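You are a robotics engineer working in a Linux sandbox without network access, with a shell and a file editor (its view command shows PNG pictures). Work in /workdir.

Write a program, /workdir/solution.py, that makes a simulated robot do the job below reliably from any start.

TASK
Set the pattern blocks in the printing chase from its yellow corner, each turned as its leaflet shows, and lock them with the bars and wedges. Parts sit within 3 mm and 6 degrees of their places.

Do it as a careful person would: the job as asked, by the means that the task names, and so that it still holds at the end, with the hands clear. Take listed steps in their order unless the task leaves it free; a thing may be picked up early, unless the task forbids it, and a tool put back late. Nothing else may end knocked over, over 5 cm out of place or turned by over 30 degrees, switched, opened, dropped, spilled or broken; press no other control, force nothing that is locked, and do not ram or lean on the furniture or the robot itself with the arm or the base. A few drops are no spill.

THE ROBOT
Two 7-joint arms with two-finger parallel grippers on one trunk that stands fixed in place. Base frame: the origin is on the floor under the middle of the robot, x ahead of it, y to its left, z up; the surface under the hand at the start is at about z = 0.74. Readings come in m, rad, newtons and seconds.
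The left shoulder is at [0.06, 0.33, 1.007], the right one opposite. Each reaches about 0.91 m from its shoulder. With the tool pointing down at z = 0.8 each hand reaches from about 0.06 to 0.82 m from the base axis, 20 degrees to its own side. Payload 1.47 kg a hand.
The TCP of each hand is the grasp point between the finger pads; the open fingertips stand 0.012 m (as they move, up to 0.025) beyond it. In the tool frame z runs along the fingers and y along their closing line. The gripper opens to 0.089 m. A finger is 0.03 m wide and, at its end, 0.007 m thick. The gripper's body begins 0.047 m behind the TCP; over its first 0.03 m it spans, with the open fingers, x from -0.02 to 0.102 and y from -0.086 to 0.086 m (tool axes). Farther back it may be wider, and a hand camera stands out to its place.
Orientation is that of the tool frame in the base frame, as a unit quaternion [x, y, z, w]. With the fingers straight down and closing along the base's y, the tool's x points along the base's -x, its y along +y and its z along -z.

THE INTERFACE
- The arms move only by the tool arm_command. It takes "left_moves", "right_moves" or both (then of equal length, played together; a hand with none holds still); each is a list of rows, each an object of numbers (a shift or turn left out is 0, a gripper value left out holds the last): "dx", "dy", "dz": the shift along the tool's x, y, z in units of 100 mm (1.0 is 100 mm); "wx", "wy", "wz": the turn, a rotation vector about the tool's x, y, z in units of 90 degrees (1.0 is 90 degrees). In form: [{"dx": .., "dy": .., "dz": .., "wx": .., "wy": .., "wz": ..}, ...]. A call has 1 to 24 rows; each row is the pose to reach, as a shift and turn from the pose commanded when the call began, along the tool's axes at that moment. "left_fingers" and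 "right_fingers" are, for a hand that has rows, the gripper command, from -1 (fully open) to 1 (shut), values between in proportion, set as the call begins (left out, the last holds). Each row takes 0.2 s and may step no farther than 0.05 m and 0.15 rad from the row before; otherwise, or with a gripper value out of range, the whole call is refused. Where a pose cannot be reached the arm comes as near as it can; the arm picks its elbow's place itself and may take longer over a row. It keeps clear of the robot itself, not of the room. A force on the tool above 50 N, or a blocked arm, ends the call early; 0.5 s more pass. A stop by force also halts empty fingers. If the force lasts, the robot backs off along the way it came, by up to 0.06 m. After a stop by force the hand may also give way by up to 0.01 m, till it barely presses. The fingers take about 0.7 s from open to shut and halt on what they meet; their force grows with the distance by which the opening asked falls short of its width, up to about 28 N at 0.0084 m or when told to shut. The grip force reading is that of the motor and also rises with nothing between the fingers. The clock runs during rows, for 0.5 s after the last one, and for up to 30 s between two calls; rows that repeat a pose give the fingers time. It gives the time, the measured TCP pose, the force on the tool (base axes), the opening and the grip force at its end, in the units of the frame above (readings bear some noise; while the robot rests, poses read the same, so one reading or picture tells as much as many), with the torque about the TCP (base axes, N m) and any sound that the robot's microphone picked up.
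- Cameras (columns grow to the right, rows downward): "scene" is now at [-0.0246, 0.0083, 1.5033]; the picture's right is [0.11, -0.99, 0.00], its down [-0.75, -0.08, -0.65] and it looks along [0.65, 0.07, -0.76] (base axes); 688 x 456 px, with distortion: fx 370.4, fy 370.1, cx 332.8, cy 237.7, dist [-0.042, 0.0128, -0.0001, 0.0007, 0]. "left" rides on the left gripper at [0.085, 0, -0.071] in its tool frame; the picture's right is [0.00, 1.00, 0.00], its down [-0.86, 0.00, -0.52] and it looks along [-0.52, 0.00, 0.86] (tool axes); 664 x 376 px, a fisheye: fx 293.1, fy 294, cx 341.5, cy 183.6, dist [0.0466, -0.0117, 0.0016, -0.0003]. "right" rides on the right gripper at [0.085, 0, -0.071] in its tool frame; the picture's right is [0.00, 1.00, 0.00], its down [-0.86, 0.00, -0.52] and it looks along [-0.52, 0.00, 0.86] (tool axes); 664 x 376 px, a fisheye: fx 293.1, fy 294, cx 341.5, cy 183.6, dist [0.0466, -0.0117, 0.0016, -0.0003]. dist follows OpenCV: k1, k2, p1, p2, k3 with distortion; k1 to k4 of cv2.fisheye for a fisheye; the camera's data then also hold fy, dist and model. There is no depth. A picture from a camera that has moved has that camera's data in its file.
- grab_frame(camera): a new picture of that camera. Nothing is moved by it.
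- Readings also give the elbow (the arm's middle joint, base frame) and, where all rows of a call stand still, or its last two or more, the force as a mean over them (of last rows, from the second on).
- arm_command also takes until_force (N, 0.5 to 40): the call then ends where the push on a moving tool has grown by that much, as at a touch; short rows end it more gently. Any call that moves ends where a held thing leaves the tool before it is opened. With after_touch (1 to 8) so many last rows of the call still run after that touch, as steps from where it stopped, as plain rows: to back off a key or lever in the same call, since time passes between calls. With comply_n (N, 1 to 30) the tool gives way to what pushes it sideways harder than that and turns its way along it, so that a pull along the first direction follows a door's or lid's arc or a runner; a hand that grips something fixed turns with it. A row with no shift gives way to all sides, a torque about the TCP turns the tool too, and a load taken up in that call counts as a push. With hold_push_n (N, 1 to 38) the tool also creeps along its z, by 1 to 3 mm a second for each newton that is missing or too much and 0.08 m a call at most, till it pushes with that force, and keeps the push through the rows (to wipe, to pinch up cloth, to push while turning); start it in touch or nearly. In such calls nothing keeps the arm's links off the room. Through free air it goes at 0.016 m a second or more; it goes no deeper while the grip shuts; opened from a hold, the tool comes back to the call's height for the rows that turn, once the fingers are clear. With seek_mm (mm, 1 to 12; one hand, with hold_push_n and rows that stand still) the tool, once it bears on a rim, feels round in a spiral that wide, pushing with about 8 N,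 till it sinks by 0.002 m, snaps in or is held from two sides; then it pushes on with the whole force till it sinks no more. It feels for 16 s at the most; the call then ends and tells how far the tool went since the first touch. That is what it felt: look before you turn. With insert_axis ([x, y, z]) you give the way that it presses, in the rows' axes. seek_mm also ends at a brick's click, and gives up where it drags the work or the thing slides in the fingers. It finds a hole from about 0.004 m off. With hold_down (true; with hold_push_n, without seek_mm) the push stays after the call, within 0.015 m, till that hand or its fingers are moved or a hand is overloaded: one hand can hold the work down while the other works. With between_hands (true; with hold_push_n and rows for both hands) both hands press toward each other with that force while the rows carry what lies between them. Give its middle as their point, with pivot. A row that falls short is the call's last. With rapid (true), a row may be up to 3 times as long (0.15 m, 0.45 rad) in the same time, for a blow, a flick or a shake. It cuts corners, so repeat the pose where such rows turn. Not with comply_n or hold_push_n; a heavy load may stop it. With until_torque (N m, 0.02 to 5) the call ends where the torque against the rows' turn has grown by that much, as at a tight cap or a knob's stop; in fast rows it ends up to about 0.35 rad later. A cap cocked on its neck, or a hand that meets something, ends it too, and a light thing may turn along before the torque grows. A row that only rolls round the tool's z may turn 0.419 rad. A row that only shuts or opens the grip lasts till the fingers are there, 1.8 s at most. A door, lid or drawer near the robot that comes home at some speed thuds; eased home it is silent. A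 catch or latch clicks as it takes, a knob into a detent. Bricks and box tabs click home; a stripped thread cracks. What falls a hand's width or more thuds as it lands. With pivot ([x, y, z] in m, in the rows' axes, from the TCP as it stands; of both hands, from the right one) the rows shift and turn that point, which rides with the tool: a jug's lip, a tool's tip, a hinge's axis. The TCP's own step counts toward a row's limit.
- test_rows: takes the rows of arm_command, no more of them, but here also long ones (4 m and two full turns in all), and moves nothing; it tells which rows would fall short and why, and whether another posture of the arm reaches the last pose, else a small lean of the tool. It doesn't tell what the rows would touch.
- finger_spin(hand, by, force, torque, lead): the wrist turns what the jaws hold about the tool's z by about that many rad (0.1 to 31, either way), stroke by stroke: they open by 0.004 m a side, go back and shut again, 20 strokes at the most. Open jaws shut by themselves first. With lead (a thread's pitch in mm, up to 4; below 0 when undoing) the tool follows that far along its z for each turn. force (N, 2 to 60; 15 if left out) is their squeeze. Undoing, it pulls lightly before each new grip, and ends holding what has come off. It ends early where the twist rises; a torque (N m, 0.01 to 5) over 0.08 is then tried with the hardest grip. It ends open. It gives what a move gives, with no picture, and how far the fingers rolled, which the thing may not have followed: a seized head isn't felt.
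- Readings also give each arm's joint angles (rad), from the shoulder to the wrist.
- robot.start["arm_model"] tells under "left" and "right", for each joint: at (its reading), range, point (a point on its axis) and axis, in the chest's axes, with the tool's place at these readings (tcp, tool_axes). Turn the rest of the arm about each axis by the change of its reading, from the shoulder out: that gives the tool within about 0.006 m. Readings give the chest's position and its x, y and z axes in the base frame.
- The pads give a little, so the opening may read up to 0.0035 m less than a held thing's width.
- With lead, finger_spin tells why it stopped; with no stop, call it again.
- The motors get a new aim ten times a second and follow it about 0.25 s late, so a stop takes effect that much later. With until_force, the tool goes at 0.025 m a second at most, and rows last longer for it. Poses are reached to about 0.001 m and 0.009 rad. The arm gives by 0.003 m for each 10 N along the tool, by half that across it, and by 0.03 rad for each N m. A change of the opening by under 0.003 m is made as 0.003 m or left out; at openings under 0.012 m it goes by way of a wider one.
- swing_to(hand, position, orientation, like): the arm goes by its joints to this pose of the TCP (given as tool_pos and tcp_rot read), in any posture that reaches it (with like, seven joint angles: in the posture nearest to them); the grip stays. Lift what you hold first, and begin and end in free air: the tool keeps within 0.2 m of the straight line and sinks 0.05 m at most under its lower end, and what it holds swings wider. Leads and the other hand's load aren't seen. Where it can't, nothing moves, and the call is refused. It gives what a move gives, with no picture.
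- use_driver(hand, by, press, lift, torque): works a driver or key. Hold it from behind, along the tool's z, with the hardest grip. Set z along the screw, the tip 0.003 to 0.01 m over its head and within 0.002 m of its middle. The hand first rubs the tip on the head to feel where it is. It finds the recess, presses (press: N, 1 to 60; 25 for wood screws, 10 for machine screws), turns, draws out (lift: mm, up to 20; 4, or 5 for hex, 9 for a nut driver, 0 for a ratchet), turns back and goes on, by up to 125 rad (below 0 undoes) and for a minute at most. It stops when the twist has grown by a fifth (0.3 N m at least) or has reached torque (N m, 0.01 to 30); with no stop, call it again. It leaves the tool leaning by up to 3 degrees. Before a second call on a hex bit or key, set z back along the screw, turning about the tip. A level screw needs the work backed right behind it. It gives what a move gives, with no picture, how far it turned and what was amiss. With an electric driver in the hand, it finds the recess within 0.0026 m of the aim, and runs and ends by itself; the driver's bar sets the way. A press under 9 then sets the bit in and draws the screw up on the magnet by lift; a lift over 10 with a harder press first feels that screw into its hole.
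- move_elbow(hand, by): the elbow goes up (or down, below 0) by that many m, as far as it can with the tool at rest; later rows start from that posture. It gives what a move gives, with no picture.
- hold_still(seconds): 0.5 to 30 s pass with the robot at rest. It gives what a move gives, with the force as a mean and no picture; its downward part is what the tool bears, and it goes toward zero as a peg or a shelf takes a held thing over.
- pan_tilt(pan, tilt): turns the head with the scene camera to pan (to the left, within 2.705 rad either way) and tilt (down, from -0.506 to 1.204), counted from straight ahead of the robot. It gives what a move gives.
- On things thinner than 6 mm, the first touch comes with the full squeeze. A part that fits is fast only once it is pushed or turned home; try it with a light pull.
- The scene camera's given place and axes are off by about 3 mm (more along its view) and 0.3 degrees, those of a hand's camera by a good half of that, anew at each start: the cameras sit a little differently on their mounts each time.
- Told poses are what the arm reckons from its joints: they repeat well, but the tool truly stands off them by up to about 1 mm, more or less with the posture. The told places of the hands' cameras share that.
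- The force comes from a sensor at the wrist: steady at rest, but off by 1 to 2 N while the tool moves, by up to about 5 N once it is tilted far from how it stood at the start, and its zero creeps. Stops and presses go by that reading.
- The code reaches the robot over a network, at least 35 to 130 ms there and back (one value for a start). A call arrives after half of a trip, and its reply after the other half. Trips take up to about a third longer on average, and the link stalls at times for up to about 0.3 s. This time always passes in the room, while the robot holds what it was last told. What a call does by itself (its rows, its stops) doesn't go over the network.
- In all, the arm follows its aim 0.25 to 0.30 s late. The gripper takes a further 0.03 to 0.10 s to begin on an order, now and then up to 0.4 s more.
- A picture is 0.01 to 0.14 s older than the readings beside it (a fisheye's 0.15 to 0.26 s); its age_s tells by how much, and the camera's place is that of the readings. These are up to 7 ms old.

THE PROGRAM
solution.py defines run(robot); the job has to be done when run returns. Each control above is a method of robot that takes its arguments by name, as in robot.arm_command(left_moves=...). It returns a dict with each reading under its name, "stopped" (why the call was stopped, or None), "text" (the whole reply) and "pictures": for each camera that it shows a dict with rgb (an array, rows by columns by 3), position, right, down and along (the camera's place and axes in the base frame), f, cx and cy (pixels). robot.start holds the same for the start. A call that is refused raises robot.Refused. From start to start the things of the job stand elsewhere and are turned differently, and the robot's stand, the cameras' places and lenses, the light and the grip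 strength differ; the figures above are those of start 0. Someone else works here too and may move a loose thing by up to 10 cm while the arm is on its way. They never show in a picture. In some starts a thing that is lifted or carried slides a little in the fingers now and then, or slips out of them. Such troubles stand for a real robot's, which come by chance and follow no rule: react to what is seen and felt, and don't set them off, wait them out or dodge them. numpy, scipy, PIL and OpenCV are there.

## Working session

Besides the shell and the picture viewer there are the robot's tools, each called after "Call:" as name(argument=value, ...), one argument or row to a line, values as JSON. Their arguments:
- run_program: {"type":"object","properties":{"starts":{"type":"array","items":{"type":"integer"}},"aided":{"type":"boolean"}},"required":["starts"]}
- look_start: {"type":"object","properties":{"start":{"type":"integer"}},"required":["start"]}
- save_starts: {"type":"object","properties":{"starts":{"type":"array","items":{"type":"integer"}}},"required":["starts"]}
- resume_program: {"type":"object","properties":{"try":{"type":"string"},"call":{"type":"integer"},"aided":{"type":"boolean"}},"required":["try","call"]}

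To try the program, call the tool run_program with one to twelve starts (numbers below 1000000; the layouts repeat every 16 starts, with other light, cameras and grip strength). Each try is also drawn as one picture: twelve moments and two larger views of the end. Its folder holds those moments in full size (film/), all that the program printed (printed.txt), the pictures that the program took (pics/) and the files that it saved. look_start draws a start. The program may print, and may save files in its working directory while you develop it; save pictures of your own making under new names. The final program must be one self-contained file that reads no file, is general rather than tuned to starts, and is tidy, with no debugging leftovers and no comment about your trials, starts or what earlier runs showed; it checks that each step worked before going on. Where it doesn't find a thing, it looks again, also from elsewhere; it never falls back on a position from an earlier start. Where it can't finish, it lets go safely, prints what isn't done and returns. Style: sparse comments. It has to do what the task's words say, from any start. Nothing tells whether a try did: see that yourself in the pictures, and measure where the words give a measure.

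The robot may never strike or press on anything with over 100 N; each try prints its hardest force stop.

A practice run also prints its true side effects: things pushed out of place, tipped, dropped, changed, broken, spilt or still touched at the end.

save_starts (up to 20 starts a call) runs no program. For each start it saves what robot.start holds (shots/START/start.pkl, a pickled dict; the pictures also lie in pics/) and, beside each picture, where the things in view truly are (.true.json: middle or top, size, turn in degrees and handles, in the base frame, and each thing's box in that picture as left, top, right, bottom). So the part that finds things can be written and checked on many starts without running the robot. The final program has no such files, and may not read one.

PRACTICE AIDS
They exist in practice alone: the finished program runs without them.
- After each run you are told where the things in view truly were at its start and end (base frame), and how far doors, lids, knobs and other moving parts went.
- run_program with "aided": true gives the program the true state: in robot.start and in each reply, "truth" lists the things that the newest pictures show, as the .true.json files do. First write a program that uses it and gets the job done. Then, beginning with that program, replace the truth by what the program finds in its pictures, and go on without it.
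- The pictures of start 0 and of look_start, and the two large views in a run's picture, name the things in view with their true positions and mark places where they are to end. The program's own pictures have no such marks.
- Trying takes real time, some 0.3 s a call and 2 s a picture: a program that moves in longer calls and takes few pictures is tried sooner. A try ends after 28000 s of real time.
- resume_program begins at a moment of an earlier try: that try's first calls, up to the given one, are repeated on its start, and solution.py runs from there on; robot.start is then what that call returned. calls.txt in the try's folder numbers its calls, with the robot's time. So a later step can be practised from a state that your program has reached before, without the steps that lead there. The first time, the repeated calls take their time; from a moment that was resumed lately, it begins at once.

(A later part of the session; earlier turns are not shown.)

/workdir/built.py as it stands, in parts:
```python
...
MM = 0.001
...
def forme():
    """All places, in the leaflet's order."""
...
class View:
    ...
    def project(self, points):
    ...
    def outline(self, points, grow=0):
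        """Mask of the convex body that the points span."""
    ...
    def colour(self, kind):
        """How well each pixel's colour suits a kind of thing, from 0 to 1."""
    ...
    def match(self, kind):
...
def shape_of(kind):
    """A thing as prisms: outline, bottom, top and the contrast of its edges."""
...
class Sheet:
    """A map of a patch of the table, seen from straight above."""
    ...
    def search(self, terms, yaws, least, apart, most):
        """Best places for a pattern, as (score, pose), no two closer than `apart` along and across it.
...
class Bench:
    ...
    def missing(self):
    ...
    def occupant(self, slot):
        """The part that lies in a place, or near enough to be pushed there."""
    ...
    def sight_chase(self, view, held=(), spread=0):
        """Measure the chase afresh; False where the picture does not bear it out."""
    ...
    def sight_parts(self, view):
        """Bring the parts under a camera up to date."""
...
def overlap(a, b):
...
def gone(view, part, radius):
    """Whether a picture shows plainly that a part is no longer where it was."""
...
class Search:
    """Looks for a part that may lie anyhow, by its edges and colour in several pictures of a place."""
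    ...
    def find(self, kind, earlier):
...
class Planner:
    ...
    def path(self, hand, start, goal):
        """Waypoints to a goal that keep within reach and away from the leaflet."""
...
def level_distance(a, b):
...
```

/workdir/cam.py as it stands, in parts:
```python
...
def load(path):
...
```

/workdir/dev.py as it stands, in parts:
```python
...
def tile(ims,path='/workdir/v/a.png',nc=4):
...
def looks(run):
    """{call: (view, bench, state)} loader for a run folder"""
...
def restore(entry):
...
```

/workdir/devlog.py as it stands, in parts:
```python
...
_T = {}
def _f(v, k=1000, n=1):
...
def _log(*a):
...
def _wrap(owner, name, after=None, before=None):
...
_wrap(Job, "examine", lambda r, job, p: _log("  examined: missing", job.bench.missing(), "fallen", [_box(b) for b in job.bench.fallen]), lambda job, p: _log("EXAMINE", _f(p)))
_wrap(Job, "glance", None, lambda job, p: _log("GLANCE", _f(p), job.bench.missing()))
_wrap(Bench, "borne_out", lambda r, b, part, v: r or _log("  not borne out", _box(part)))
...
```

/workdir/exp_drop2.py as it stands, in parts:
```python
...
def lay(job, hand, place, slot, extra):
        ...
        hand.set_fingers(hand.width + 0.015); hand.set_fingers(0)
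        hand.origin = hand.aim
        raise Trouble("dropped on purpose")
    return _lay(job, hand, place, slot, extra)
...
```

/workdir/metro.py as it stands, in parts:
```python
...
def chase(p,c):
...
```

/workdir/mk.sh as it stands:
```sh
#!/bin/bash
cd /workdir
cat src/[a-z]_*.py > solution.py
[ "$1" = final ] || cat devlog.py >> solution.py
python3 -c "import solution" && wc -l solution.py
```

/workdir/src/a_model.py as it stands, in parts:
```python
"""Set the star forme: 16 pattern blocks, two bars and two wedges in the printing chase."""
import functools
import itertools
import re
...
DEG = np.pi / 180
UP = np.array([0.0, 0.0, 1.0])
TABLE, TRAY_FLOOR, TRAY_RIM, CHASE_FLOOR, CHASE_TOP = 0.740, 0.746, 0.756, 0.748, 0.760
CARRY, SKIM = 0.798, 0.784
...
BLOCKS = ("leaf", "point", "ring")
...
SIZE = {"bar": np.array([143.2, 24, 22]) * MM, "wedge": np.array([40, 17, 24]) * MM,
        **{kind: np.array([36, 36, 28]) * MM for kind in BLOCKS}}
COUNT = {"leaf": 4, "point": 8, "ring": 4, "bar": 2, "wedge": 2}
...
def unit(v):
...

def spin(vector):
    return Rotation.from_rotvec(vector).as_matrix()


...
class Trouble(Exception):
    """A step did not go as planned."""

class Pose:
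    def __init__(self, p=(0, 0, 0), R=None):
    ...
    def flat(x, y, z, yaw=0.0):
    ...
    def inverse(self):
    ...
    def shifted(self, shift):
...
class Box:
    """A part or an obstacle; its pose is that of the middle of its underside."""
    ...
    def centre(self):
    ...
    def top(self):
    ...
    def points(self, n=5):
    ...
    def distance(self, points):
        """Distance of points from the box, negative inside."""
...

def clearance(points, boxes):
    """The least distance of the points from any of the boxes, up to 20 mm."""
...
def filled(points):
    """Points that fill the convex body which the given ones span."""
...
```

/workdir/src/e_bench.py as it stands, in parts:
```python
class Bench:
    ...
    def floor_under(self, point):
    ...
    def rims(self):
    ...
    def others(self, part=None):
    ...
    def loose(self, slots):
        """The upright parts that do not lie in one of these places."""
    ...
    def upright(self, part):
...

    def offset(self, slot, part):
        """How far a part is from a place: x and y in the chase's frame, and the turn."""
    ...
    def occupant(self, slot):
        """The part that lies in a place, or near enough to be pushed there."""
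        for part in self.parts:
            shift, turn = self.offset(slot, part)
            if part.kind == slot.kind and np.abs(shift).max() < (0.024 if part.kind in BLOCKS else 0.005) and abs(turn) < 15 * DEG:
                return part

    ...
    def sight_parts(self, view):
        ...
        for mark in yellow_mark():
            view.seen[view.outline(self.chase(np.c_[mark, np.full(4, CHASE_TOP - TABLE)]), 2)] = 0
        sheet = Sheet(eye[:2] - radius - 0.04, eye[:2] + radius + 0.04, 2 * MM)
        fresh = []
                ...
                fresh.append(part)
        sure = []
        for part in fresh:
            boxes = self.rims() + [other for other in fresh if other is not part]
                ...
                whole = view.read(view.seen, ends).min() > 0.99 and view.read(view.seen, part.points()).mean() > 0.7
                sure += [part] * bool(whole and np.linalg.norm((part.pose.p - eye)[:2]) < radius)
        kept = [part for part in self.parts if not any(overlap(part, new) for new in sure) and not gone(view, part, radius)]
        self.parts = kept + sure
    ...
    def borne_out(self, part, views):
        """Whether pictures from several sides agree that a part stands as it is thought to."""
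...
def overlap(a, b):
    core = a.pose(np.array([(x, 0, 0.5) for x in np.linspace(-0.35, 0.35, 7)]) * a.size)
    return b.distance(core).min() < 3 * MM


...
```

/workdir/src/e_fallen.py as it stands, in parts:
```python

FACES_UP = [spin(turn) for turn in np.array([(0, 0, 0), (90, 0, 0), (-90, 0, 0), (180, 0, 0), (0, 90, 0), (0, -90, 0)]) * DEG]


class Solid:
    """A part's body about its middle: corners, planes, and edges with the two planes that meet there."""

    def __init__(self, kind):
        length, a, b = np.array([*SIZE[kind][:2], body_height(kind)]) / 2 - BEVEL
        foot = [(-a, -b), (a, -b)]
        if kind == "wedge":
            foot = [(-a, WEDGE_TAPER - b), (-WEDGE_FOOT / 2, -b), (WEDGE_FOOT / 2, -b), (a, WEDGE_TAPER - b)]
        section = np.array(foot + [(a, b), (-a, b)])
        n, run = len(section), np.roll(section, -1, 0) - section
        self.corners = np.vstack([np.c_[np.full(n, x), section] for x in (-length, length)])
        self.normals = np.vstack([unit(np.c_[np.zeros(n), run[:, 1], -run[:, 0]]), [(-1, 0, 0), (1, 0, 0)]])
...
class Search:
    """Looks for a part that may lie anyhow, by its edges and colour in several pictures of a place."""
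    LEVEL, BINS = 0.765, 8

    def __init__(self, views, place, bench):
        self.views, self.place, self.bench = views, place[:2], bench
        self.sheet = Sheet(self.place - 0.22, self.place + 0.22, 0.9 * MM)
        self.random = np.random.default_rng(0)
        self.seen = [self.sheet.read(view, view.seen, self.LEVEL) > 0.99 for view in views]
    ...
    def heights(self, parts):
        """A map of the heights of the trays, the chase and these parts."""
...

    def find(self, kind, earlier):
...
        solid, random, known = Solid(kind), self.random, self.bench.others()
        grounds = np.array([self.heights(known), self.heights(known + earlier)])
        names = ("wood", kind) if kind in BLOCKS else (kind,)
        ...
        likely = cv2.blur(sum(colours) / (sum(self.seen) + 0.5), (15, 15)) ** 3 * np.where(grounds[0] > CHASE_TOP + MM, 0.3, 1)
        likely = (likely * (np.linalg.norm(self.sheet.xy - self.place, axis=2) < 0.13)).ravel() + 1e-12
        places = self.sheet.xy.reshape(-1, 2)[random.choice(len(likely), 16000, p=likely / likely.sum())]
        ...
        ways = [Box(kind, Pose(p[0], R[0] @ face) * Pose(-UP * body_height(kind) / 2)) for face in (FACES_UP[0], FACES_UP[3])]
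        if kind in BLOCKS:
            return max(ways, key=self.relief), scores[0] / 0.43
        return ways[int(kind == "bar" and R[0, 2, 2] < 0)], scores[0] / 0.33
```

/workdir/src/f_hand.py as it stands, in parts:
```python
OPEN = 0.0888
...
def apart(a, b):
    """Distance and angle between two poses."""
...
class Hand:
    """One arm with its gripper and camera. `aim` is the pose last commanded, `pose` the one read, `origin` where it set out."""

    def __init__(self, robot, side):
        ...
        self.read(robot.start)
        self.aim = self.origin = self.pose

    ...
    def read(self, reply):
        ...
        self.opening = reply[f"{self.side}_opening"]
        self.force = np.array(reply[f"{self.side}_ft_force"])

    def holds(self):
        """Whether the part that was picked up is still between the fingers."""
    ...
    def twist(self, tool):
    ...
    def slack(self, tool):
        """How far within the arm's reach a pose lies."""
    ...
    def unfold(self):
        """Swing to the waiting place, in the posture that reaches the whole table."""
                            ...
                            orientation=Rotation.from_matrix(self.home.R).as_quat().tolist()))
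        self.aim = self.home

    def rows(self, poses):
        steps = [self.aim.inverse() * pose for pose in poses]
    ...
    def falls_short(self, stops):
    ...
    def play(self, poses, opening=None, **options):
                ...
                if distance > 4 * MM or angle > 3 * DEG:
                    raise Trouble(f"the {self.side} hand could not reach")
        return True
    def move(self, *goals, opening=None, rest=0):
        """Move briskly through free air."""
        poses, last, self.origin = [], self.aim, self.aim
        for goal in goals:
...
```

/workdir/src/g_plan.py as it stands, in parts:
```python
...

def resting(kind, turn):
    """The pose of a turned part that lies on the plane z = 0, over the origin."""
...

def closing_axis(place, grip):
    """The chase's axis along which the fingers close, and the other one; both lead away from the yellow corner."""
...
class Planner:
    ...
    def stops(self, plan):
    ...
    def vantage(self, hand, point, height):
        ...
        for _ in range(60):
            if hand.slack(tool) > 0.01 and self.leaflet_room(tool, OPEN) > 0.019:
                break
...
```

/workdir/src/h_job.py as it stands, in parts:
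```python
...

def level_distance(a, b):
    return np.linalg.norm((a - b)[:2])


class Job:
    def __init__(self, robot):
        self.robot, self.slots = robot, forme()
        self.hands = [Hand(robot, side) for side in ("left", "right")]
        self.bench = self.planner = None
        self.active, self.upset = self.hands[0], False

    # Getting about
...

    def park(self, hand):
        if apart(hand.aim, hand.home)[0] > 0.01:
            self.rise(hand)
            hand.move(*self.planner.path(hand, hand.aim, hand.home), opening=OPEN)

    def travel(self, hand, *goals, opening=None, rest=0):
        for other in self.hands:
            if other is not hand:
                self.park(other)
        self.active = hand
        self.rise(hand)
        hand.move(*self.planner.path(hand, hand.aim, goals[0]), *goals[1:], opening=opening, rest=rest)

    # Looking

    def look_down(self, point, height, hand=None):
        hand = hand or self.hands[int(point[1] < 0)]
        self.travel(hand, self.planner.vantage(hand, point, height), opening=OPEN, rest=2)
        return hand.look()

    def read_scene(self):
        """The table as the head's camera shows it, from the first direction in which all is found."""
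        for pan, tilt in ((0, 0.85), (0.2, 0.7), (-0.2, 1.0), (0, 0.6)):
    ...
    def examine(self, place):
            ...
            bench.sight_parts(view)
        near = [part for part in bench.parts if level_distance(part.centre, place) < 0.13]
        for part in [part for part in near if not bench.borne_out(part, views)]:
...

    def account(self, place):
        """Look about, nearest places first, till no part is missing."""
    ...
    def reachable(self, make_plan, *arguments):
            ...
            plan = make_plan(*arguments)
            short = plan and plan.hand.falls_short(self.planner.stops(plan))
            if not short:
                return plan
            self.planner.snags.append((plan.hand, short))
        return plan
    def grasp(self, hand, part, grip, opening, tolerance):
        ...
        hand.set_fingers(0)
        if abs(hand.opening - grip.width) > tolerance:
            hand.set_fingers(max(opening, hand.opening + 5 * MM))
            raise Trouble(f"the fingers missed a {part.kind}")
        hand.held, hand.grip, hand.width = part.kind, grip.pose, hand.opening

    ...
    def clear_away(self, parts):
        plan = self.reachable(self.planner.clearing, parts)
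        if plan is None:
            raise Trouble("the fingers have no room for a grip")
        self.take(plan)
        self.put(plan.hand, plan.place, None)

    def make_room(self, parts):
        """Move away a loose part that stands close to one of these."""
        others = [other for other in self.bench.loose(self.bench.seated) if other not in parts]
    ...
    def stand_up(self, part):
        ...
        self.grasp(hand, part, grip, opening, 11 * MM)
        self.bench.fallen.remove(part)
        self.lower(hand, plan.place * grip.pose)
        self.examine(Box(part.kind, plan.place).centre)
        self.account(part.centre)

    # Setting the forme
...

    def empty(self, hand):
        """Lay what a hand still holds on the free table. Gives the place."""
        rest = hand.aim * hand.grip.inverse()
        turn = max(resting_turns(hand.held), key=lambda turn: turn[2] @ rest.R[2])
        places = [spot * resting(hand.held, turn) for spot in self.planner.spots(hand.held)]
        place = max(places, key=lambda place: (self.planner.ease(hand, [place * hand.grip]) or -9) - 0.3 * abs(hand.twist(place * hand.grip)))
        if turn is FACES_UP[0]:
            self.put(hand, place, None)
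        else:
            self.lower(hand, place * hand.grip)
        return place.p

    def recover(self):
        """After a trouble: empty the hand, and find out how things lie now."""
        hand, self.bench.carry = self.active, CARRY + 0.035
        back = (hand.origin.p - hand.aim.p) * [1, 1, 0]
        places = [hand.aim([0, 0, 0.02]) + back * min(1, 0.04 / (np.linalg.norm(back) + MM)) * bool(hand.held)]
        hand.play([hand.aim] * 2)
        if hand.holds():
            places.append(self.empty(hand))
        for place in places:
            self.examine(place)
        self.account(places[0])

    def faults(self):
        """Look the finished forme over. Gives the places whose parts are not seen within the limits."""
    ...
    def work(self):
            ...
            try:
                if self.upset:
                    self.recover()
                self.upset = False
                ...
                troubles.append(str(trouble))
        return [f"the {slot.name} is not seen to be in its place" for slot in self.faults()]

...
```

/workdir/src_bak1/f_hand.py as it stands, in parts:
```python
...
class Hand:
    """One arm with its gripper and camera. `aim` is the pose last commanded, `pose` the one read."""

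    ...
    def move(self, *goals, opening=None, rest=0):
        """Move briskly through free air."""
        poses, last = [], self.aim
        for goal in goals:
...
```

View /workdir/v/a.png

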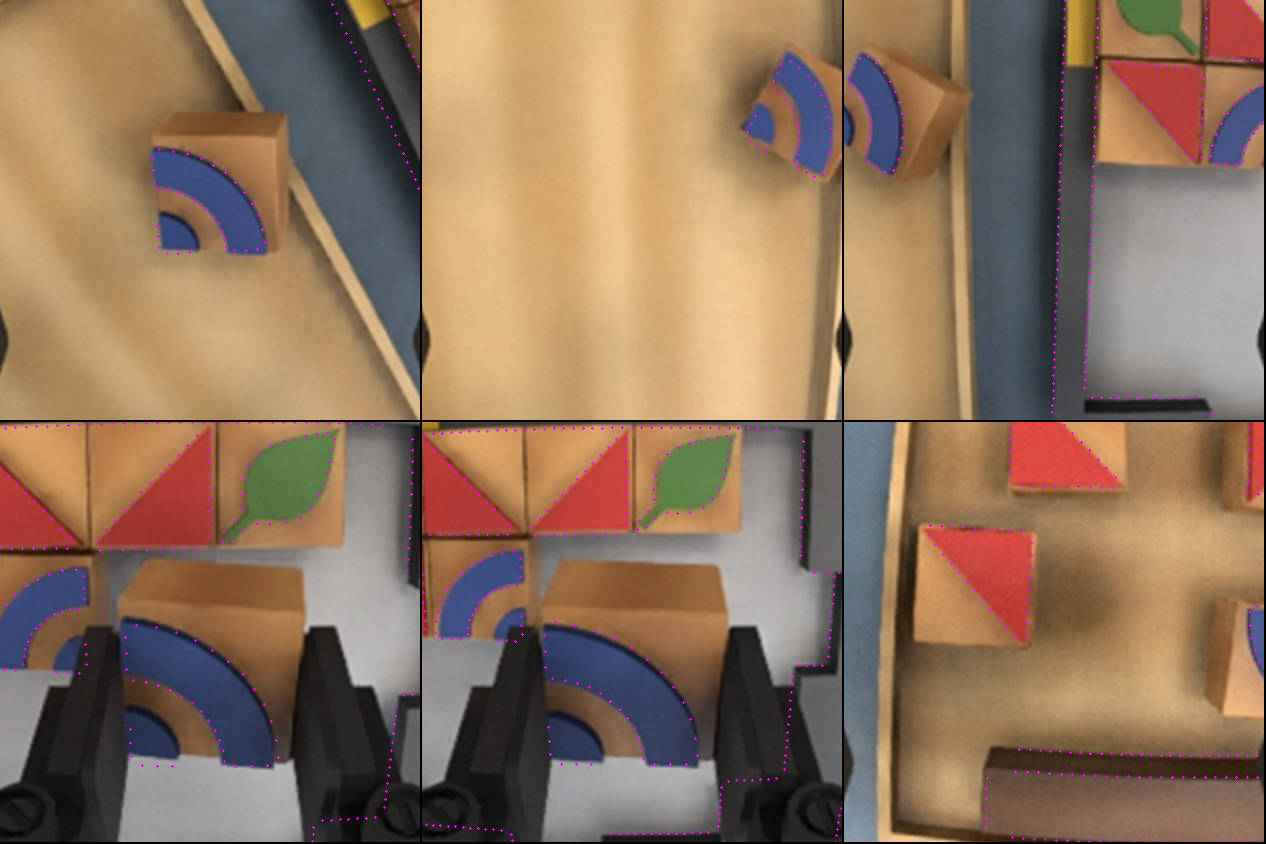

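```bash
cd /workdir && cat > t24.py <<'E'
from t22 import *
run,n,kind=sys.argv[1],int(sys.argv[2]),sys.argv[3]; place=np.array(eval(sys.argv[4]))*MM
L=looks(run); ks=[k for k in L if k<=n][-4:]; R=[restore(L[k]) for k in ks]; V=[r[0] for r in R]; B=R[-1][1]
B.parts=[q for q in B.parts if level_distance(q.centre,place)>0.02]; B.fallen=[]
S=Search(V,place,B); part,sc=S.find(kind,[]); print(sc,part.centre*1000,part.pose.R[:,2])
ims=[crop(v,part,'',300,3) for v in V]
for v in V:
    v.raw=np.dstack([v.colour(kind)*255]*3); ims.append(crop(v,part,'',300,3))
tile(ims,nc=4)
E
python3 t24.py 010_start1 681 wedge 430,20,760; python3 - <<'E'
import sys; sys.path.insert(0,'/workdir')
from dev import *
L=looks('010_start1'); ks=[k for k in L if 826<k<=836]; R=[restore(L[k]) for k in ks]; B=R[0][1]
for v,_,_ in R:
    old=list(B.parts); sure=B.sight_parts(v)
    print(v.pose.p*1000,len(sure),B.missing(),[(p.kind,(p.pose.p*1000).round(),gone(v,p,.25)) for p in old if not any(q.kind==p.kind and overlap(p,q) for q in B.parts)],[(p.kind,(p.pose.p*1000).round()) for p in B.parts if not any(q.kind==p.kind and overlap(p,q) for q in old)])
E
```

```text
0.7891237889520725 [429.33  17.78 762.38] [-0.69  0.72 -0.01]
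[465.4  -74.69 973.73] 8 [] [] [('wedge', array([ 565., -117.,  746.]))]
[525.2  -14.98 973.44] 13 [] [] []
[585.19 -72.79 973.13] 15 [] [] []
[ 526.4  -134.58  973.44] 11 ['ring'] [] []
```

View /workdir/v/a.png

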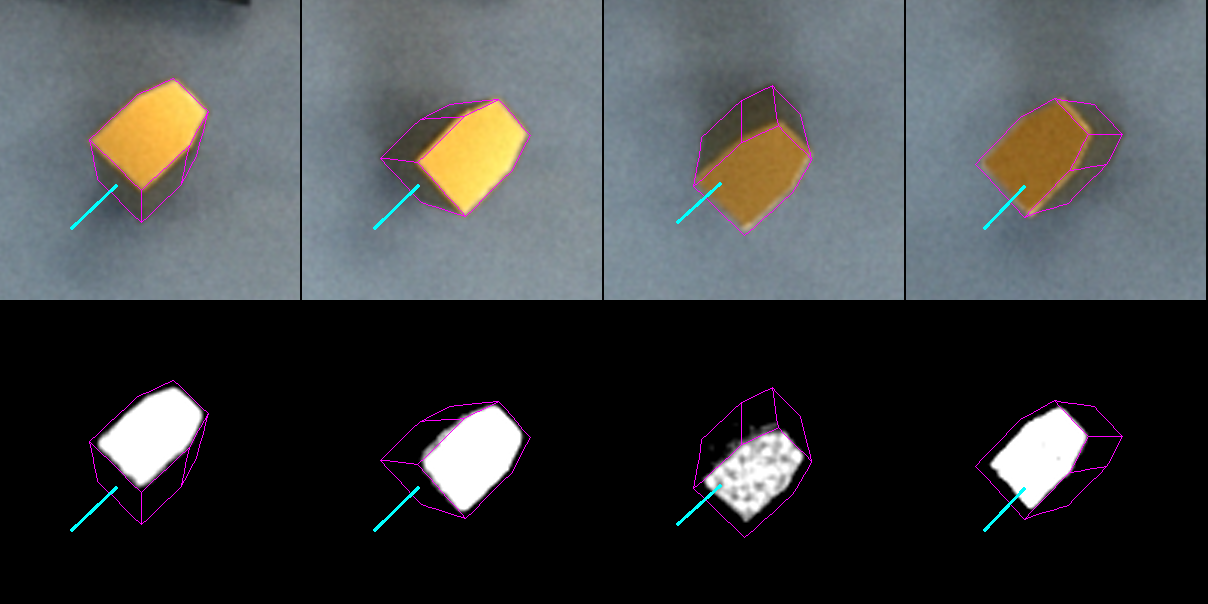

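```bash
cd /workdir && python3 -c "
import pickle; print([k for k in pickle.load(open('shots/0/start.pkl','rb'))])" && cat > sub.py <<'E'
def sub(p, *pairs):
    p='/workdir/'+p; s=open(p).read()
    for a,b in pairs:
        assert s.count(a)==1,(p,a,s.count(a))
        s=s.replace(a,b)
    open(p,'w').write(s)
def cut(p,a,b,new):
    p='/workdir/'+p; s=open(p).read(); assert s.count(a)==1,(a,s.count(a)); i=s.index(a); j=s.index(b,i) if b else len(s)
    open(p,'w').write(s[:i]+new+s[j:])
E
python3 - <<'E'
from sub import *
sub('src/a_model.py',
('''class Pose:''','''class OutOfReach(Trouble):
    """An arm fell short of a pose."""


class Pose:'''),
('''def clearance(points, boxes):''','''FACES_UP = [spin(turn) for turn in np.array([(0, 0, 0), (90, 0, 0), (-90, 0, 0), (180, 0, 0), (0, 90, 0), (0, -90, 0)]) * DEG]


def resting(kind, turn):
    """The pose of a turned part that lies on the plane z = 0, over the origin."""
    pose = Pose(-turn @ UP * SIZE[kind][2] / 2, turn)
    return pose.shifted(-UP * Box(kind, pose).bottom)


def nearest_face(pose):
    return max(FACES_UP, key=lambda turn: turn[2] @ pose.R[2])


def clearance(points, boxes):'''),
('''def spin(vector):''','''def level_distance(a, b):
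    return np.linalg.norm((a - b)[:2])


def spin(vector):'''))
cut('src/g_plan.py','def resting(kind, turn):','def closing_axis','')
cut('src/e_fallen.py','FACES_UP = [spin','class Solid','')
sub('src/e_fallen.py',
('''    def find(self, kind, earlier):
        """The likeliest way that a part of a kind lies, with a score that is over 1 for a good match. It may lie on parts that were seen `earlier`."""
''','''    def find(self, kind, place, radius):
        """The likeliest way that a part of a kind lies near a place, with a score that is over 1 for a good match."""
'''),
("self.heights(known + earlier)","self.heights(known + self.earlier)"),
("np.linalg.norm(self.sheet.xy - self.place, axis=2) < 0.13","np.linalg.norm(self.sheet.xy - place[:2], axis=2) < radius"),
('''    def __init__(self, views, place, bench):
        self.views, self.place, self.bench = views, place[:2], bench
        self.sheet = Sheet(self.place - 0.22, self.place + 0.22, 0.9 * MM)
''','''    def __init__(self, views, place, bench, earlier):
        self.views, self.bench, self.earlier = views, bench, earlier
        self.sheet = Sheet(place[:2] - 0.22, place[:2] + 0.22, 0.9 * MM)
'''),
('''in several pictures of a place."""''','''in several pictures of a place.

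    It may lie on parts that were seen there `earlier` and that it now hides."""'''),
('''        if kind in BLOCKS:
            return max(ways, key=self.relief), scores[0] / 0.43
        return ways[int(kind == "bar" and R[0, 2, 2] < 0)], scores[0] / 0.33
''','''        part = max(ways, key=self.relief) if kind in BLOCKS else ways[int(kind == "bar" and R[0, 2, 2] < 0)]
        return self.bench.settled(part, self.earlier), scores[0] / {"wedge": 0.22, "bar": 0.33}.get(kind, 0.43)
'''))
sub('src/e_bench.py',
('''    def offset(self, slot, part):''','''    def settled(self, part, hidden_parts):
        """The part laid flat on its nearest face, if it is close to that and has nothing to lean on."""
        turn, floor = nearest_face(part.pose), self.floor_under(part.centre)
        level = Pose(R=part.pose.R @ turn.T)
        props = self.rims() + self.others() + [box for box in hidden_parts if box.top[2] < part.centre[2]]
        if level.lean > 15 * DEG or part.bottom > floor + 6 * MM or clearance(filled(part.points(2)), props) < 4 * MM:
            return part
        return Box(part.kind, Pose.flat(*part.centre[:2], floor, level.yaw) * resting(part.kind, turn))

    def offset(self, slot, part):'''),
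("            view.seen[view.outline(self.chase(np.c_[mark, np.full(4, CHASE_TOP - TABLE)]), 2)] = 0\n",
 "            view.colour(\"wedge\")[view.outline(self.chase(np.c_[mark, np.full(4, CHASE_TOP - TABLE)]), 3)] = 0\n"),
('''                sure += [part] * bool(whole and np.linalg.norm((part.pose.p - eye)[:2]) < radius)
''','''                known = any(old.kind == part.kind and level_distance(old.pose.p, pose.p) < 0.01 for old in self.parts)
                if whole and level_distance(pose.p, eye) < radius and not (known and np.linalg.norm(part.top - eye) > 0.26):
                    sure.append(part)
'''),
('''    core = a.pose(np.array([(x, 0, 0.5) for x in np.linspace(-0.35, 0.35, 7)]) * a.size)
    return b.distance(core).min() < 3 * MM
''','''    core = Box("core", a.pose * Pose(UP * a.size[2] / 2), np.maximum(a.size - 18 * MM, 0) * [1, 1, 0])
    return b.distance(core.points(9)).min() < 3 * MM
'''))
sub('src/f_hand.py',
("`aim` is the pose last commanded, `pose` the one read, `origin` where it set out.","`aim` is the pose last commanded, `pose` the one read."),
("self.aim = self.origin = self.pose","self.aim, self.posture = self.pose, None"),
("poses, last, self.origin = [], self.aim, self.aim","poses, last = [], self.aim"),
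('''        self.force = np.array(reply[f"{self.side}_ft_force"])
''','''        self.force = np.array(reply[f"{self.side}_ft_force"])
        self.joints = np.array(reply[f"{self.side}_joint angles"])
'''),
('''        self.aim = self.home

''','''        self.aim, self.posture = self.home, self.joints

'''),
('raise Trouble(f"the {self.side} hand could not reach")','raise OutOfReach(f"the {self.side} hand could not reach")'))
sub('src/g_plan.py',("if hand.slack(tool) > 0.01 and self.leaflet_room","if hand.slack(tool) > 0.015 and self.leaflet_room"))
cut('src/h_job.py','def level_distance','class Job','')
sub('src/h_job.py',
("        self.active, self.upset = self.hands[0], False\n","        self.active, self.leads = self.hands[0], []\n"),
("class Job:\n",'class Job:\n    """The work itself. `leads` are places at which things may lie otherwise than is thought."""\n\n'))
cut('src/h_job.py','    def park(self, hand):','    # Looking','''    def park(self, hand):
        """Go to the waiting place, and back into the usual posture if the arm has strayed from it."""
        if apart(hand.aim, hand.home)[0] > 0.01:
            self.rise(hand)
            with contextlib.suppress(OutOfReach):
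                hand.move(*self.planner.path(hand, hand.aim, hand.home), opening=None if hand.held else OPEN)
            if hand.aim.p[2] < 0.9:
                hand.move(hand.aim.shifted(0.06 * (UP + unit(hand.shoulder - hand.aim.p))))
            if apart(hand.aim, hand.home)[0] > 0.01 or np.abs(hand.joints - hand.posture).max() > 0.25:
                hand.unfold()

    def engage(self, hand):
        """Take the other hand out of this one's way."""
        self.park(self.hands[hand is self.hands[0]])
        self.active = hand

    def travel(self, hand, *goals, opening=None, rest=0):
        self.engage(hand)
        self.rise(hand)
        hand.move(*self.planner.path(hand, hand.aim, goals[0]), *goals[1:], opening=opening, rest=rest)

''')
sub('src/a_model.py',("import functools\n","import contextlib\nimport functools\n"))
sub('src/h_job.py',
('''        self.travel(hand, self.planner.vantage(hand, point, height), opening=OPEN, rest=2)
''','''        with contextlib.suppress(OutOfReach):
            self.travel(hand, self.planner.vantage(hand, point, height), opening=OPEN, rest=2)
'''),
('''            short = plan and plan.hand.falls_short(self.planner.stops(plan))
            if not short:
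                return plan
''','''            if plan is None:
                break
            self.engage(plan.hand)
            short = plan.hand.falls_short(self.planner.stops(plan))
            if short is None:
                break
'''),
('''        if abs(hand.opening - grip.width) > tolerance:
''','''        if not -tolerance < hand.opening - grip.width < tolerance + 1.5 * MM:
            self.planner.snags.append((hand, tool))
'''),
("hand.held, hand.grip, hand.width = part.kind, grip.pose, hand.opening","hand.held, hand.grip, hand.width = part.kind, grip.pose, hand.opening"),
('''        self.bench.fallen.remove(part)
        self.lower(hand, plan.place * grip.pose)
        self.examine(Box(part.kind, plan.place).centre)
        self.account(part.centre)
''','''        self.leads += [part.centre] * bool(self.bench.missing())
        self.bench.fallen.remove(part)
        self.lower(hand, plan.place * grip.pose)
        self.leads.insert(0, Box(part.kind, plan.place).centre)
        self.park(hand)
'''))
cut('src/h_job.py','        near = [part for part in bench.parts if level','    def account','''        search = Search(views, place, bench, earlier)
        for part in bench.loose(bench.seated):
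            moved = not any(old.kind == part.kind and apart(part.pose, old.pose)[0] < 3 * MM for old in earlier)
            if level_distance(part.centre, place) < (0.15 if moved else 0.03):
                bench.parts.remove(part)
                found, score = search.find(part.kind, part.centre, 0.025)
                if score > 1 and not bench.upright(found):
                    bench.fallen.append(found)
                elif score > 1 or bench.borne_out(part, views):
                    bench.parts.append(part)
        while bench.missing():
            found, score = max((search.find(kind, place, 0.13) for kind in bench.missing()), key=lambda pair: pair[1])
            if score < 1:
                break
            bench.fallen.append(found)

''')
cut('src/h_job.py','    def empty(self, hand):','    def faults','''    def empty(self, hand):
        """Lay what a hand still holds on the free table."""
        turn = nearest_face(hand.aim * hand.grip.inverse())
        places = [spot * resting(hand.held, turn) for spot in self.planner.spots(hand.held)]
        place = max(places, key=lambda place: (self.planner.ease(hand, [place * hand.grip]) or -9) - 0.3 * abs(hand.twist(place * hand.grip)))
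        self.leads.append(place.p)
        if turn is FACES_UP[0]:
            self.put(hand, place, None)
        else:
            self.lower(hand, place * hand.grip)

    def recover(self):
        """Empty the hand, and find out how things lie now."""
        hand, self.bench.carry = self.active, CARRY + 0.035
        hand.play([hand.aim] * 2)
        if hand.holds():
            self.empty(hand)
        first = self.leads[0]
        while self.leads:
            place = self.leads[0]
            self.examine(place)
            self.leads = [lead for lead in self.leads if level_distance(lead, place) > 0.04]
        self.account(first)

''')
cut('src/h_job.py','''            try:
                if self.upset:''','        return [f"the {slot.name} is not seen','''            try:
                if self.leads:
                    self.recover()
                self.step()
            except Trouble as trouble:
                troubles.append(str(trouble))
                self.leads.append(self.active.aim([0, 0, 0.02]))
                if isinstance(trouble, OutOfReach):
                    self.planner.snags.append((self.active, self.active.aim))
                    self.park(self.active)
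''')
sub('devlog.py',('''_wrap(Job, "glance"''','''_wrap(Job, "park", None, lambda job, h: _T.update(u=0))
_wrap(Hand, "unfold", lambda r, h: _log("  unfold", h.side, _f(h.joints, 1, 2)), lambda h: _log("  posture", h.side, _f(h.joints, 1, 2)))
_wrap(Job, "glance"'''))
s=open('exp_drop2.py').read().replace("        hand.origin = hand.aim\n",""); open('exp_drop2.py','w').write(s)
E
./mk.sh; cat > t25.py <<'E'
# replay the decision part of examine offline
from t22 import *
class J(Job):
    def __init__(s,B,V): s.bench=B; s.V=list(V); s.hands=[0,0]; s.leads=[]
    def look_down(s,*a): return s.V.pop(0)
    def find_chase_again(s): print('chase again')
import re
def ex(run):
    L=looks(run)
    for l in open(f'/workdir/runs/{run}/log.txt'):
        m=re.match(r'\[(\d+) \d+\] EXAMINE \((.*)\)',l)
        if m: yield run,int(m[1]),np.array(eval(m[2]))*MM,[L[k] for k in L if k>int(m[1])][:4]
def one(a):
    run,n,p,es=a
    if len(es)<4: return ''
    R=[restore(e) for e in es]; B=R[0][1]; J(B,[r[0] for r in R]).examine(p)
    return f"{run[-1]}:{n} "+"".join(str(sum(p.kind == k for p in B.parts)) for k in COUNT)+f" {[(f.kind,round(f.centre[2]*1000),round(f.pose.lean/DEG)) for f in B.fallen]}"
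if __name__=='__main__':
    A=[a for r in sys.argv[1:] for a in ex(r)]
    with Pool(2) as P: print(*P.map(one,A),sep=' | ')
E
OMP_NUM_THREADS=1 python3 t25.py 010_start1 010_start3
```

```text
['stopped', 'text', 'time', 'left_tool_pos', 'left_tcp_rot', 'left_ft_force', 'left_wrist_torque', 'left_opening', 'left_finger_force', 'left_joint angles', 'left_elbow', 'right_tool_pos', 'right_tcp_rot', 'right_ft_force', 'right_wrist_torque', 'right_opening', 'right_finger_force', 'right_joint angles', 'right_elbow', 'chest position', 'chest axes', 'head pan, tilt', 'pictures', 'arm_model']
2018 solution.py
1:163 48322 [('ring', 761, 179)] | 1:184 48322 [('ring', 758, 90)] | 1:203 48422 [] | 1:283 48422 [] | 1:324 48422 [] | 1:360 48422 [] | 1:489 38422 [('leaf', 765, 19)] | 1:509 48422 [] | 1:601 48422 [] | 1:651 48421 [('wedge', 772, 172)] | 1:673 48421 [('wedge', 760, 90)] | 1:705 48421 [('wedge', 760, 90)] | 1:731 48421 [('wedge', 760, 90)] | 1:748 38422 [] | 1:757 48422 [] | 1:779 48422 [] | 1:826 47321 [('wedge', 764, 14)] | 1:847 48322 [] | 3:130 48322 [('ring', 766, 20)] | 3:150 48422 [] | 3:190 48322 [('ring', 765, 12)] | 3:207 48322 [('ring', 765, 11)] | 3:217 48422 [] | 3:233 48322 [('ring', 765, 14)] | 3:250 48322 [('ring', 765, 12)] | 3:267 48322 [('ring', 765, 11)] | 3:284 48322 [('ring', 764, 10)] | 3:301 48322 [('ring', 764, 11)] | 3:318 48322 [('ring', 764, 11)] | 3:335 48322 [('ring', 764, 11)] | 3:352 48322 [('ring', 763, 9)] | 3:369 48322 [('ring', 763, 9)] | 3:386 48322 [('ring', 765, 11)] | 3:419 48422 [] | 3:427 48422 [] | 3:464 48422 [] | 3:505 47422 [('point', 766, 90)] | 3:525 47422 [('point', 758, 90)] | 3:547 48422 [] | 3:655 48422 [] | 3:664 48422 [] | 3:670 48422 [] | 3:676 48422 [] | 3:682 48422 [] | 3:688 48422 [] | 3:694 48422 [] | 3:700 48422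 [] | 3:706 48422 [] | 3:712 48422 [] | 3:718 48422 [] | 3:724 48422 [] | 3:730 48422 [] | 
```

```bash
cd /workdir && python3 - <<'E'
from dev import *
from t2 import draw
L=looks('010_start1'); ks=[k for k in L if 826<k<=836]; R=[restore(L[k]) for k in ks]; B=R[0][1]; ims=[]
print([(s.name, (B.offset(s,B.occupant(s))[0]*1000).round()) for s in forme()[:16] if B.occupant(s)])
for v,_,_ in R:
    print(B.sight_chase(v), B.chase.p*1000)
for v,_,_ in R:
    old=list(B.parts); sure=B.sight_parts(v)
    print(v.pose.p*1000,len(sure),B.missing(),[(p.kind,(p.pose.p*1000).round(),gone(v,p,.25)) for p in old if not any(q.kind==p.kind and overlap(p,q) for q in B.parts)],[(p.kind,(p.pose.p*1000).round()) for p in B.parts if not any(q.kind==p.kind and overlap(p,q) for q in old)])
    im=draw(v,shape_of('chase'),B.chase,2)
    for p in B.parts: im=draw(v,shape_of(p.kind),p.pose,2,im)
    c=(v.project(B.chase.p+.02*UP)*2).astype(int); W=600; x0=np.clip(c[0]-W//2,0,1328-W); y0=np.clip(c[1]-250,0,752-500); ims.append(im[y0:y0+500,x0:x0+W])
tile(ims,nc=2)
E
```

```text
[('leaf block 1,1', array([-1.,  1.])), ('point block 1,2', array([ 1., -1.])), ('point block 1,3', array([-0., -1.])), ('leaf block 1,4', array([-0., -0.])), ('point block 2,1', array([ 0., -0.])), ('ring block 2,2', array([-1.,  0.])), ('ring block 2,3', array([ 0., -0.])), ('point block 2,4', array([-1., -0.])), ('point block 3,1', array([0., 0.])), ('ring block 3,2', array([-1., -1.])), ('ring block 3,3', array([-0., -0.])), ('point block 3,4', array([-0.,  0.])), ('leaf block 4,1', array([-0.,  0.])), ('point block 4,2', array([-0.,  0.])), ('point block 4,3', array([-1.,  1.])), ('leaf block 4,4', array([-0.,  0.]))]
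True [603.42  64.18 739.72]
True [603.76  64.64 739.81]
True [603.86  64.43 739.89]
True [603.74  63.7  740.04]
[465.4  -74.69 973.73] 6 [] [] [('wedge', array([ 565., -117.,  746.]))]
[525.2  -14.98 973.44] 13 [] [] []
[585.19 -72.79 973.13] 12 [] [] []
[ 526.4  -134.58  973.44] 5 ['point', 'ring'] [('point', array([675.,  44., 748.]), np.False_)] []
```

View /workdir/v/a.png

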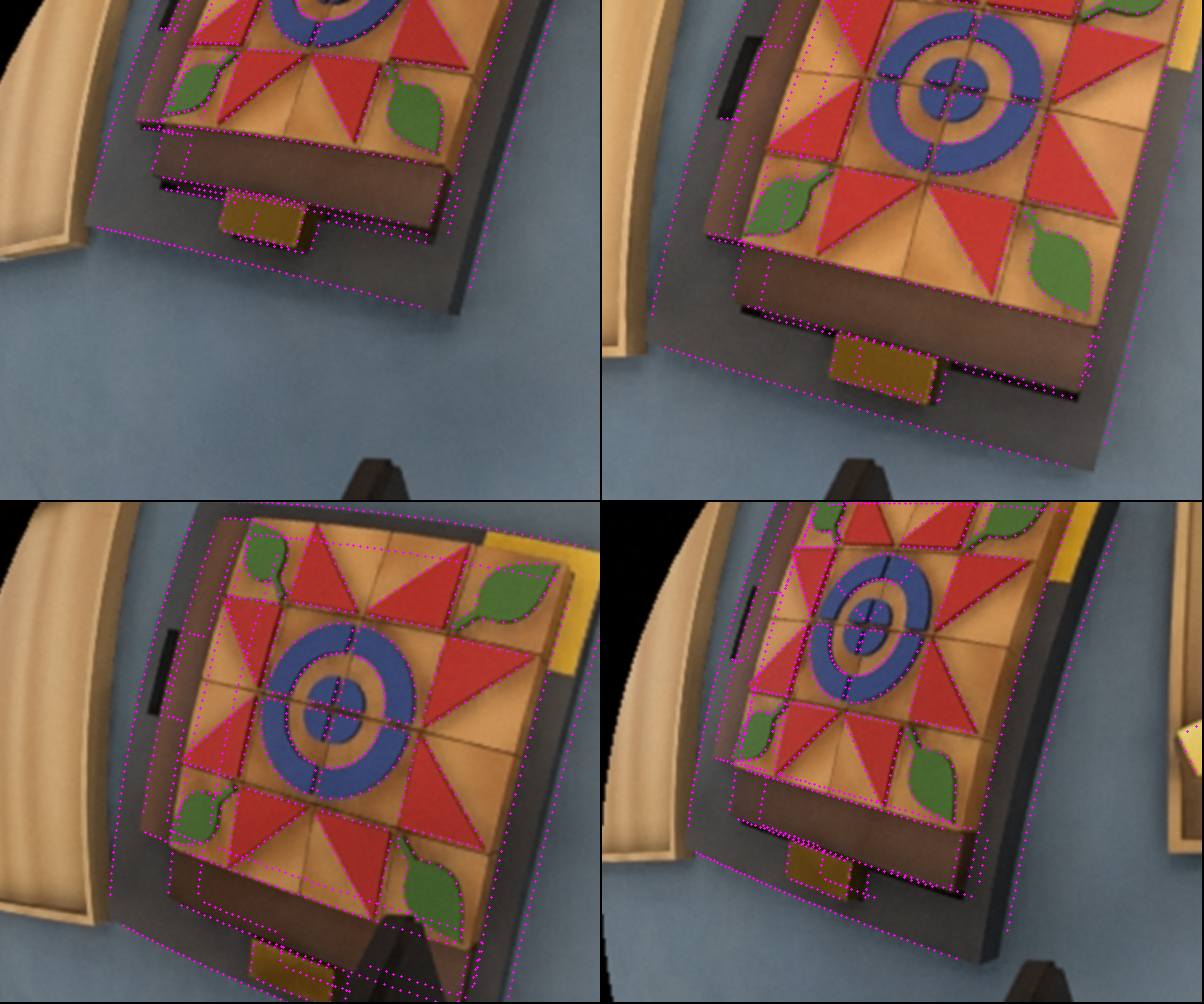

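```bash
cd /workdir && python3 - <<'E'
from sub import *
sub('src/e_bench.py',
('''                known = any(old.kind == part.kind and level_distance(old.pose.p, pose.p) < 0.01 for old in self.parts)
                if whole and level_distance(pose.p, eye) < radius and not (known and np.linalg.norm(part.top - eye) > 0.26):
                    sure.append(part)
        kept = [part for part in self.parts if not any(overlap(part, new) for new in sure) and not gone(view, part, radius)]
        self.parts = kept + sure
''','''                close = np.linalg.norm(part.top - eye) < 0.26
                if whole and level_distance(pose.p, eye) < radius and (close or not any(overlap(part, old) for old in kept)):
                    sure.append(part)
        self.parts = [part for part in kept if not any(overlap(part, new) for new in sure)] + sure
'''),
('''        sure = []
''','''        sure, kept = [], [part for part in self.parts if not gone(view, part, radius)]
'''))
E
cat > t26.py <<'E'
# replay sight_parts on stored looks; report changes to good states
from dev import *
from multiprocessing import Pool
def one(a):
    run,n,e=a; v,B,s=restore(e)
    if s['held'] or not B.parts: return None
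    cnt=lambda: "".join(str(sum(p.kind == k for p in B.others())) for k in COUNT)
    c0=cnt(); occ=[q for q in forme() if B.occupant(q)]
    B.sight_chase(v); sure=B.sight_parts(v); c1=cnt()
    lost=[q.name for q in occ if not B.occupant(q)]
    off=[(q.name[-3:],(B.offset(q,B.occupant(q))[0]*1000).round(1).tolist()) for q in B.seated if B.occupant(q) in sure and np.abs(B.offset(q,B.occupant(q))[0]).max()>.0022]
    if (c0=='48422' and c1!=c0) or lost or off: return f'{run}:{n} {c0}>{c1} lost {lost} off {off}'
if __name__=='__main__':
    A=[(r,n,e) for r in sys.argv[1:] for n,e in looks(r).items()]
    with Pool(2) as P: print(len(A),*filter(None,P.map(one,A,chunksize=4)),sep='\n')
E
OMP_NUM_THREADS=1 python3 t26.py 010_start1 010_start3 008_start3 008_start4 | cut -c1-200
```

```text
574
010_start1:754 48422>38422 lost [] off [('bar', [-0.8, 4.9])]
010_start3:512 47422>47422 lost [] off [('2,4', [2.2, 0.7])]
010_start3:514 47422>47422 lost [] off [('2,4', [2.4, 0.2])]
010_start3:605 48422>48422 lost [] off [('2,4', [2.9, -0.0])]
008_start3:487 48422>48421 lost ['second bar', 'first wedge'] off []
008_start3:506 58422>58422 lost ['point block 3,1', 'ring block 3,2', 'point block 3,4', 'leaf block 4,1', 'point block 4,3', 'leaf block 4,4'] off []
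008_start3:508 58422>48422 lost ['leaf block 1,1', 'point block 1,2', 'leaf block 1,4', 'ring block 2,2', 'point block 2,4'] off []
008_start3:528 58422>58422 lost ['point block 3,1', 'ring block 3,2', 'point block 3,4', 'leaf block 4,1', 'point block 4,3', 'leaf block 4,4'] off []
008_start3:530 58422>48422 lost ['leaf block 1,1', 'point block 1,2', 'leaf block 1,4', 'point block 2,4'] off []
008_start3:592 36432>48432 lost ['leaf block 1,4'] off []
008_start4:506 48422>46222 lost ['point block 2,1', 'ring block 2,2', 'ring block 2,3', 'point block 2,4', 'second bar'] off []
008_start4:508 47422>47422 lost ['point block 2,1'] off []
008_start4:512 48422>48422 lost ['first bar', 'first wedge'] off []
008_start4:532 48422>47422 lost ['point block 2,1'] off []
008_start4:534 48422>47422 lost ['point block 2,1'] off []
008_start4:553 48422>47422 lost ['point block 2,1'] off []
008_start4:572 48422>47422 lost ['point block 2,1'] off []
008_start4:594 48422>47422 lost ['point block 2,1'] off []
008_start4:596 48422>47422 lost ['point block 2,1'] off []
008_start4:618 48422>47422 lost ['point block 2,1'] off []
008_start4:620 48422>47422 lost ['point block 2,1'] off []
```

```bash
cd /workdir && python3 - <<'E'
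from sub import *
sub('src/e_bench.py',
('''        for part in self.parts:
            shift, turn = self.offset(slot, part)
            if part.kind == slot.kind and np.abs(shift).max() < (0.024 if part.kind in BLOCKS else 0.005) and abs(turn) < 15 * DEG:
''','''        limit = 0.024 if slot.kind in BLOCKS else 0.012 if slot in self.seated else 0.005
        for part in self.parts:
            shift, turn = self.offset(slot, part)
            if part.kind == slot.kind and np.abs(shift).max() < limit and abs(turn) < 15 * DEG:
'''))
E
python3 - <<'E'
import sys; sys.path.insert(0,'/workdir')
from dev import *
for r,ns in (('008_start3',(460,487)),('008_start4',(480,506))):
    L=looks(r); print([(n,(np.array(L[n][0]['chase'][0])*1000).round(1).tolist()) for n in L if ns[0]<=n<=ns[1]])
E
./mk.sh && cat exp_drop2.py >> solution.py && python3 -c "import solution"
```

```text
[(466, [705.6, 20.8, 739.1]), (469, [705.2, 20.4, 738.9]), (475, [705.2, 20.4, 738.9]), (481, [724.4, 8.9, 740.3]), (487, [724.4, 8.9, 740.3])]
[(482, [604.0, -37.8, 740.6]), (485, [603.3, -40.2, 740.3]), (492, [603.3, -40.2, 740.3]), (500, [605.3, -26.8, 740.7]), (506, [605.3, -26.8, 740.7])]
2018 solution.py
```

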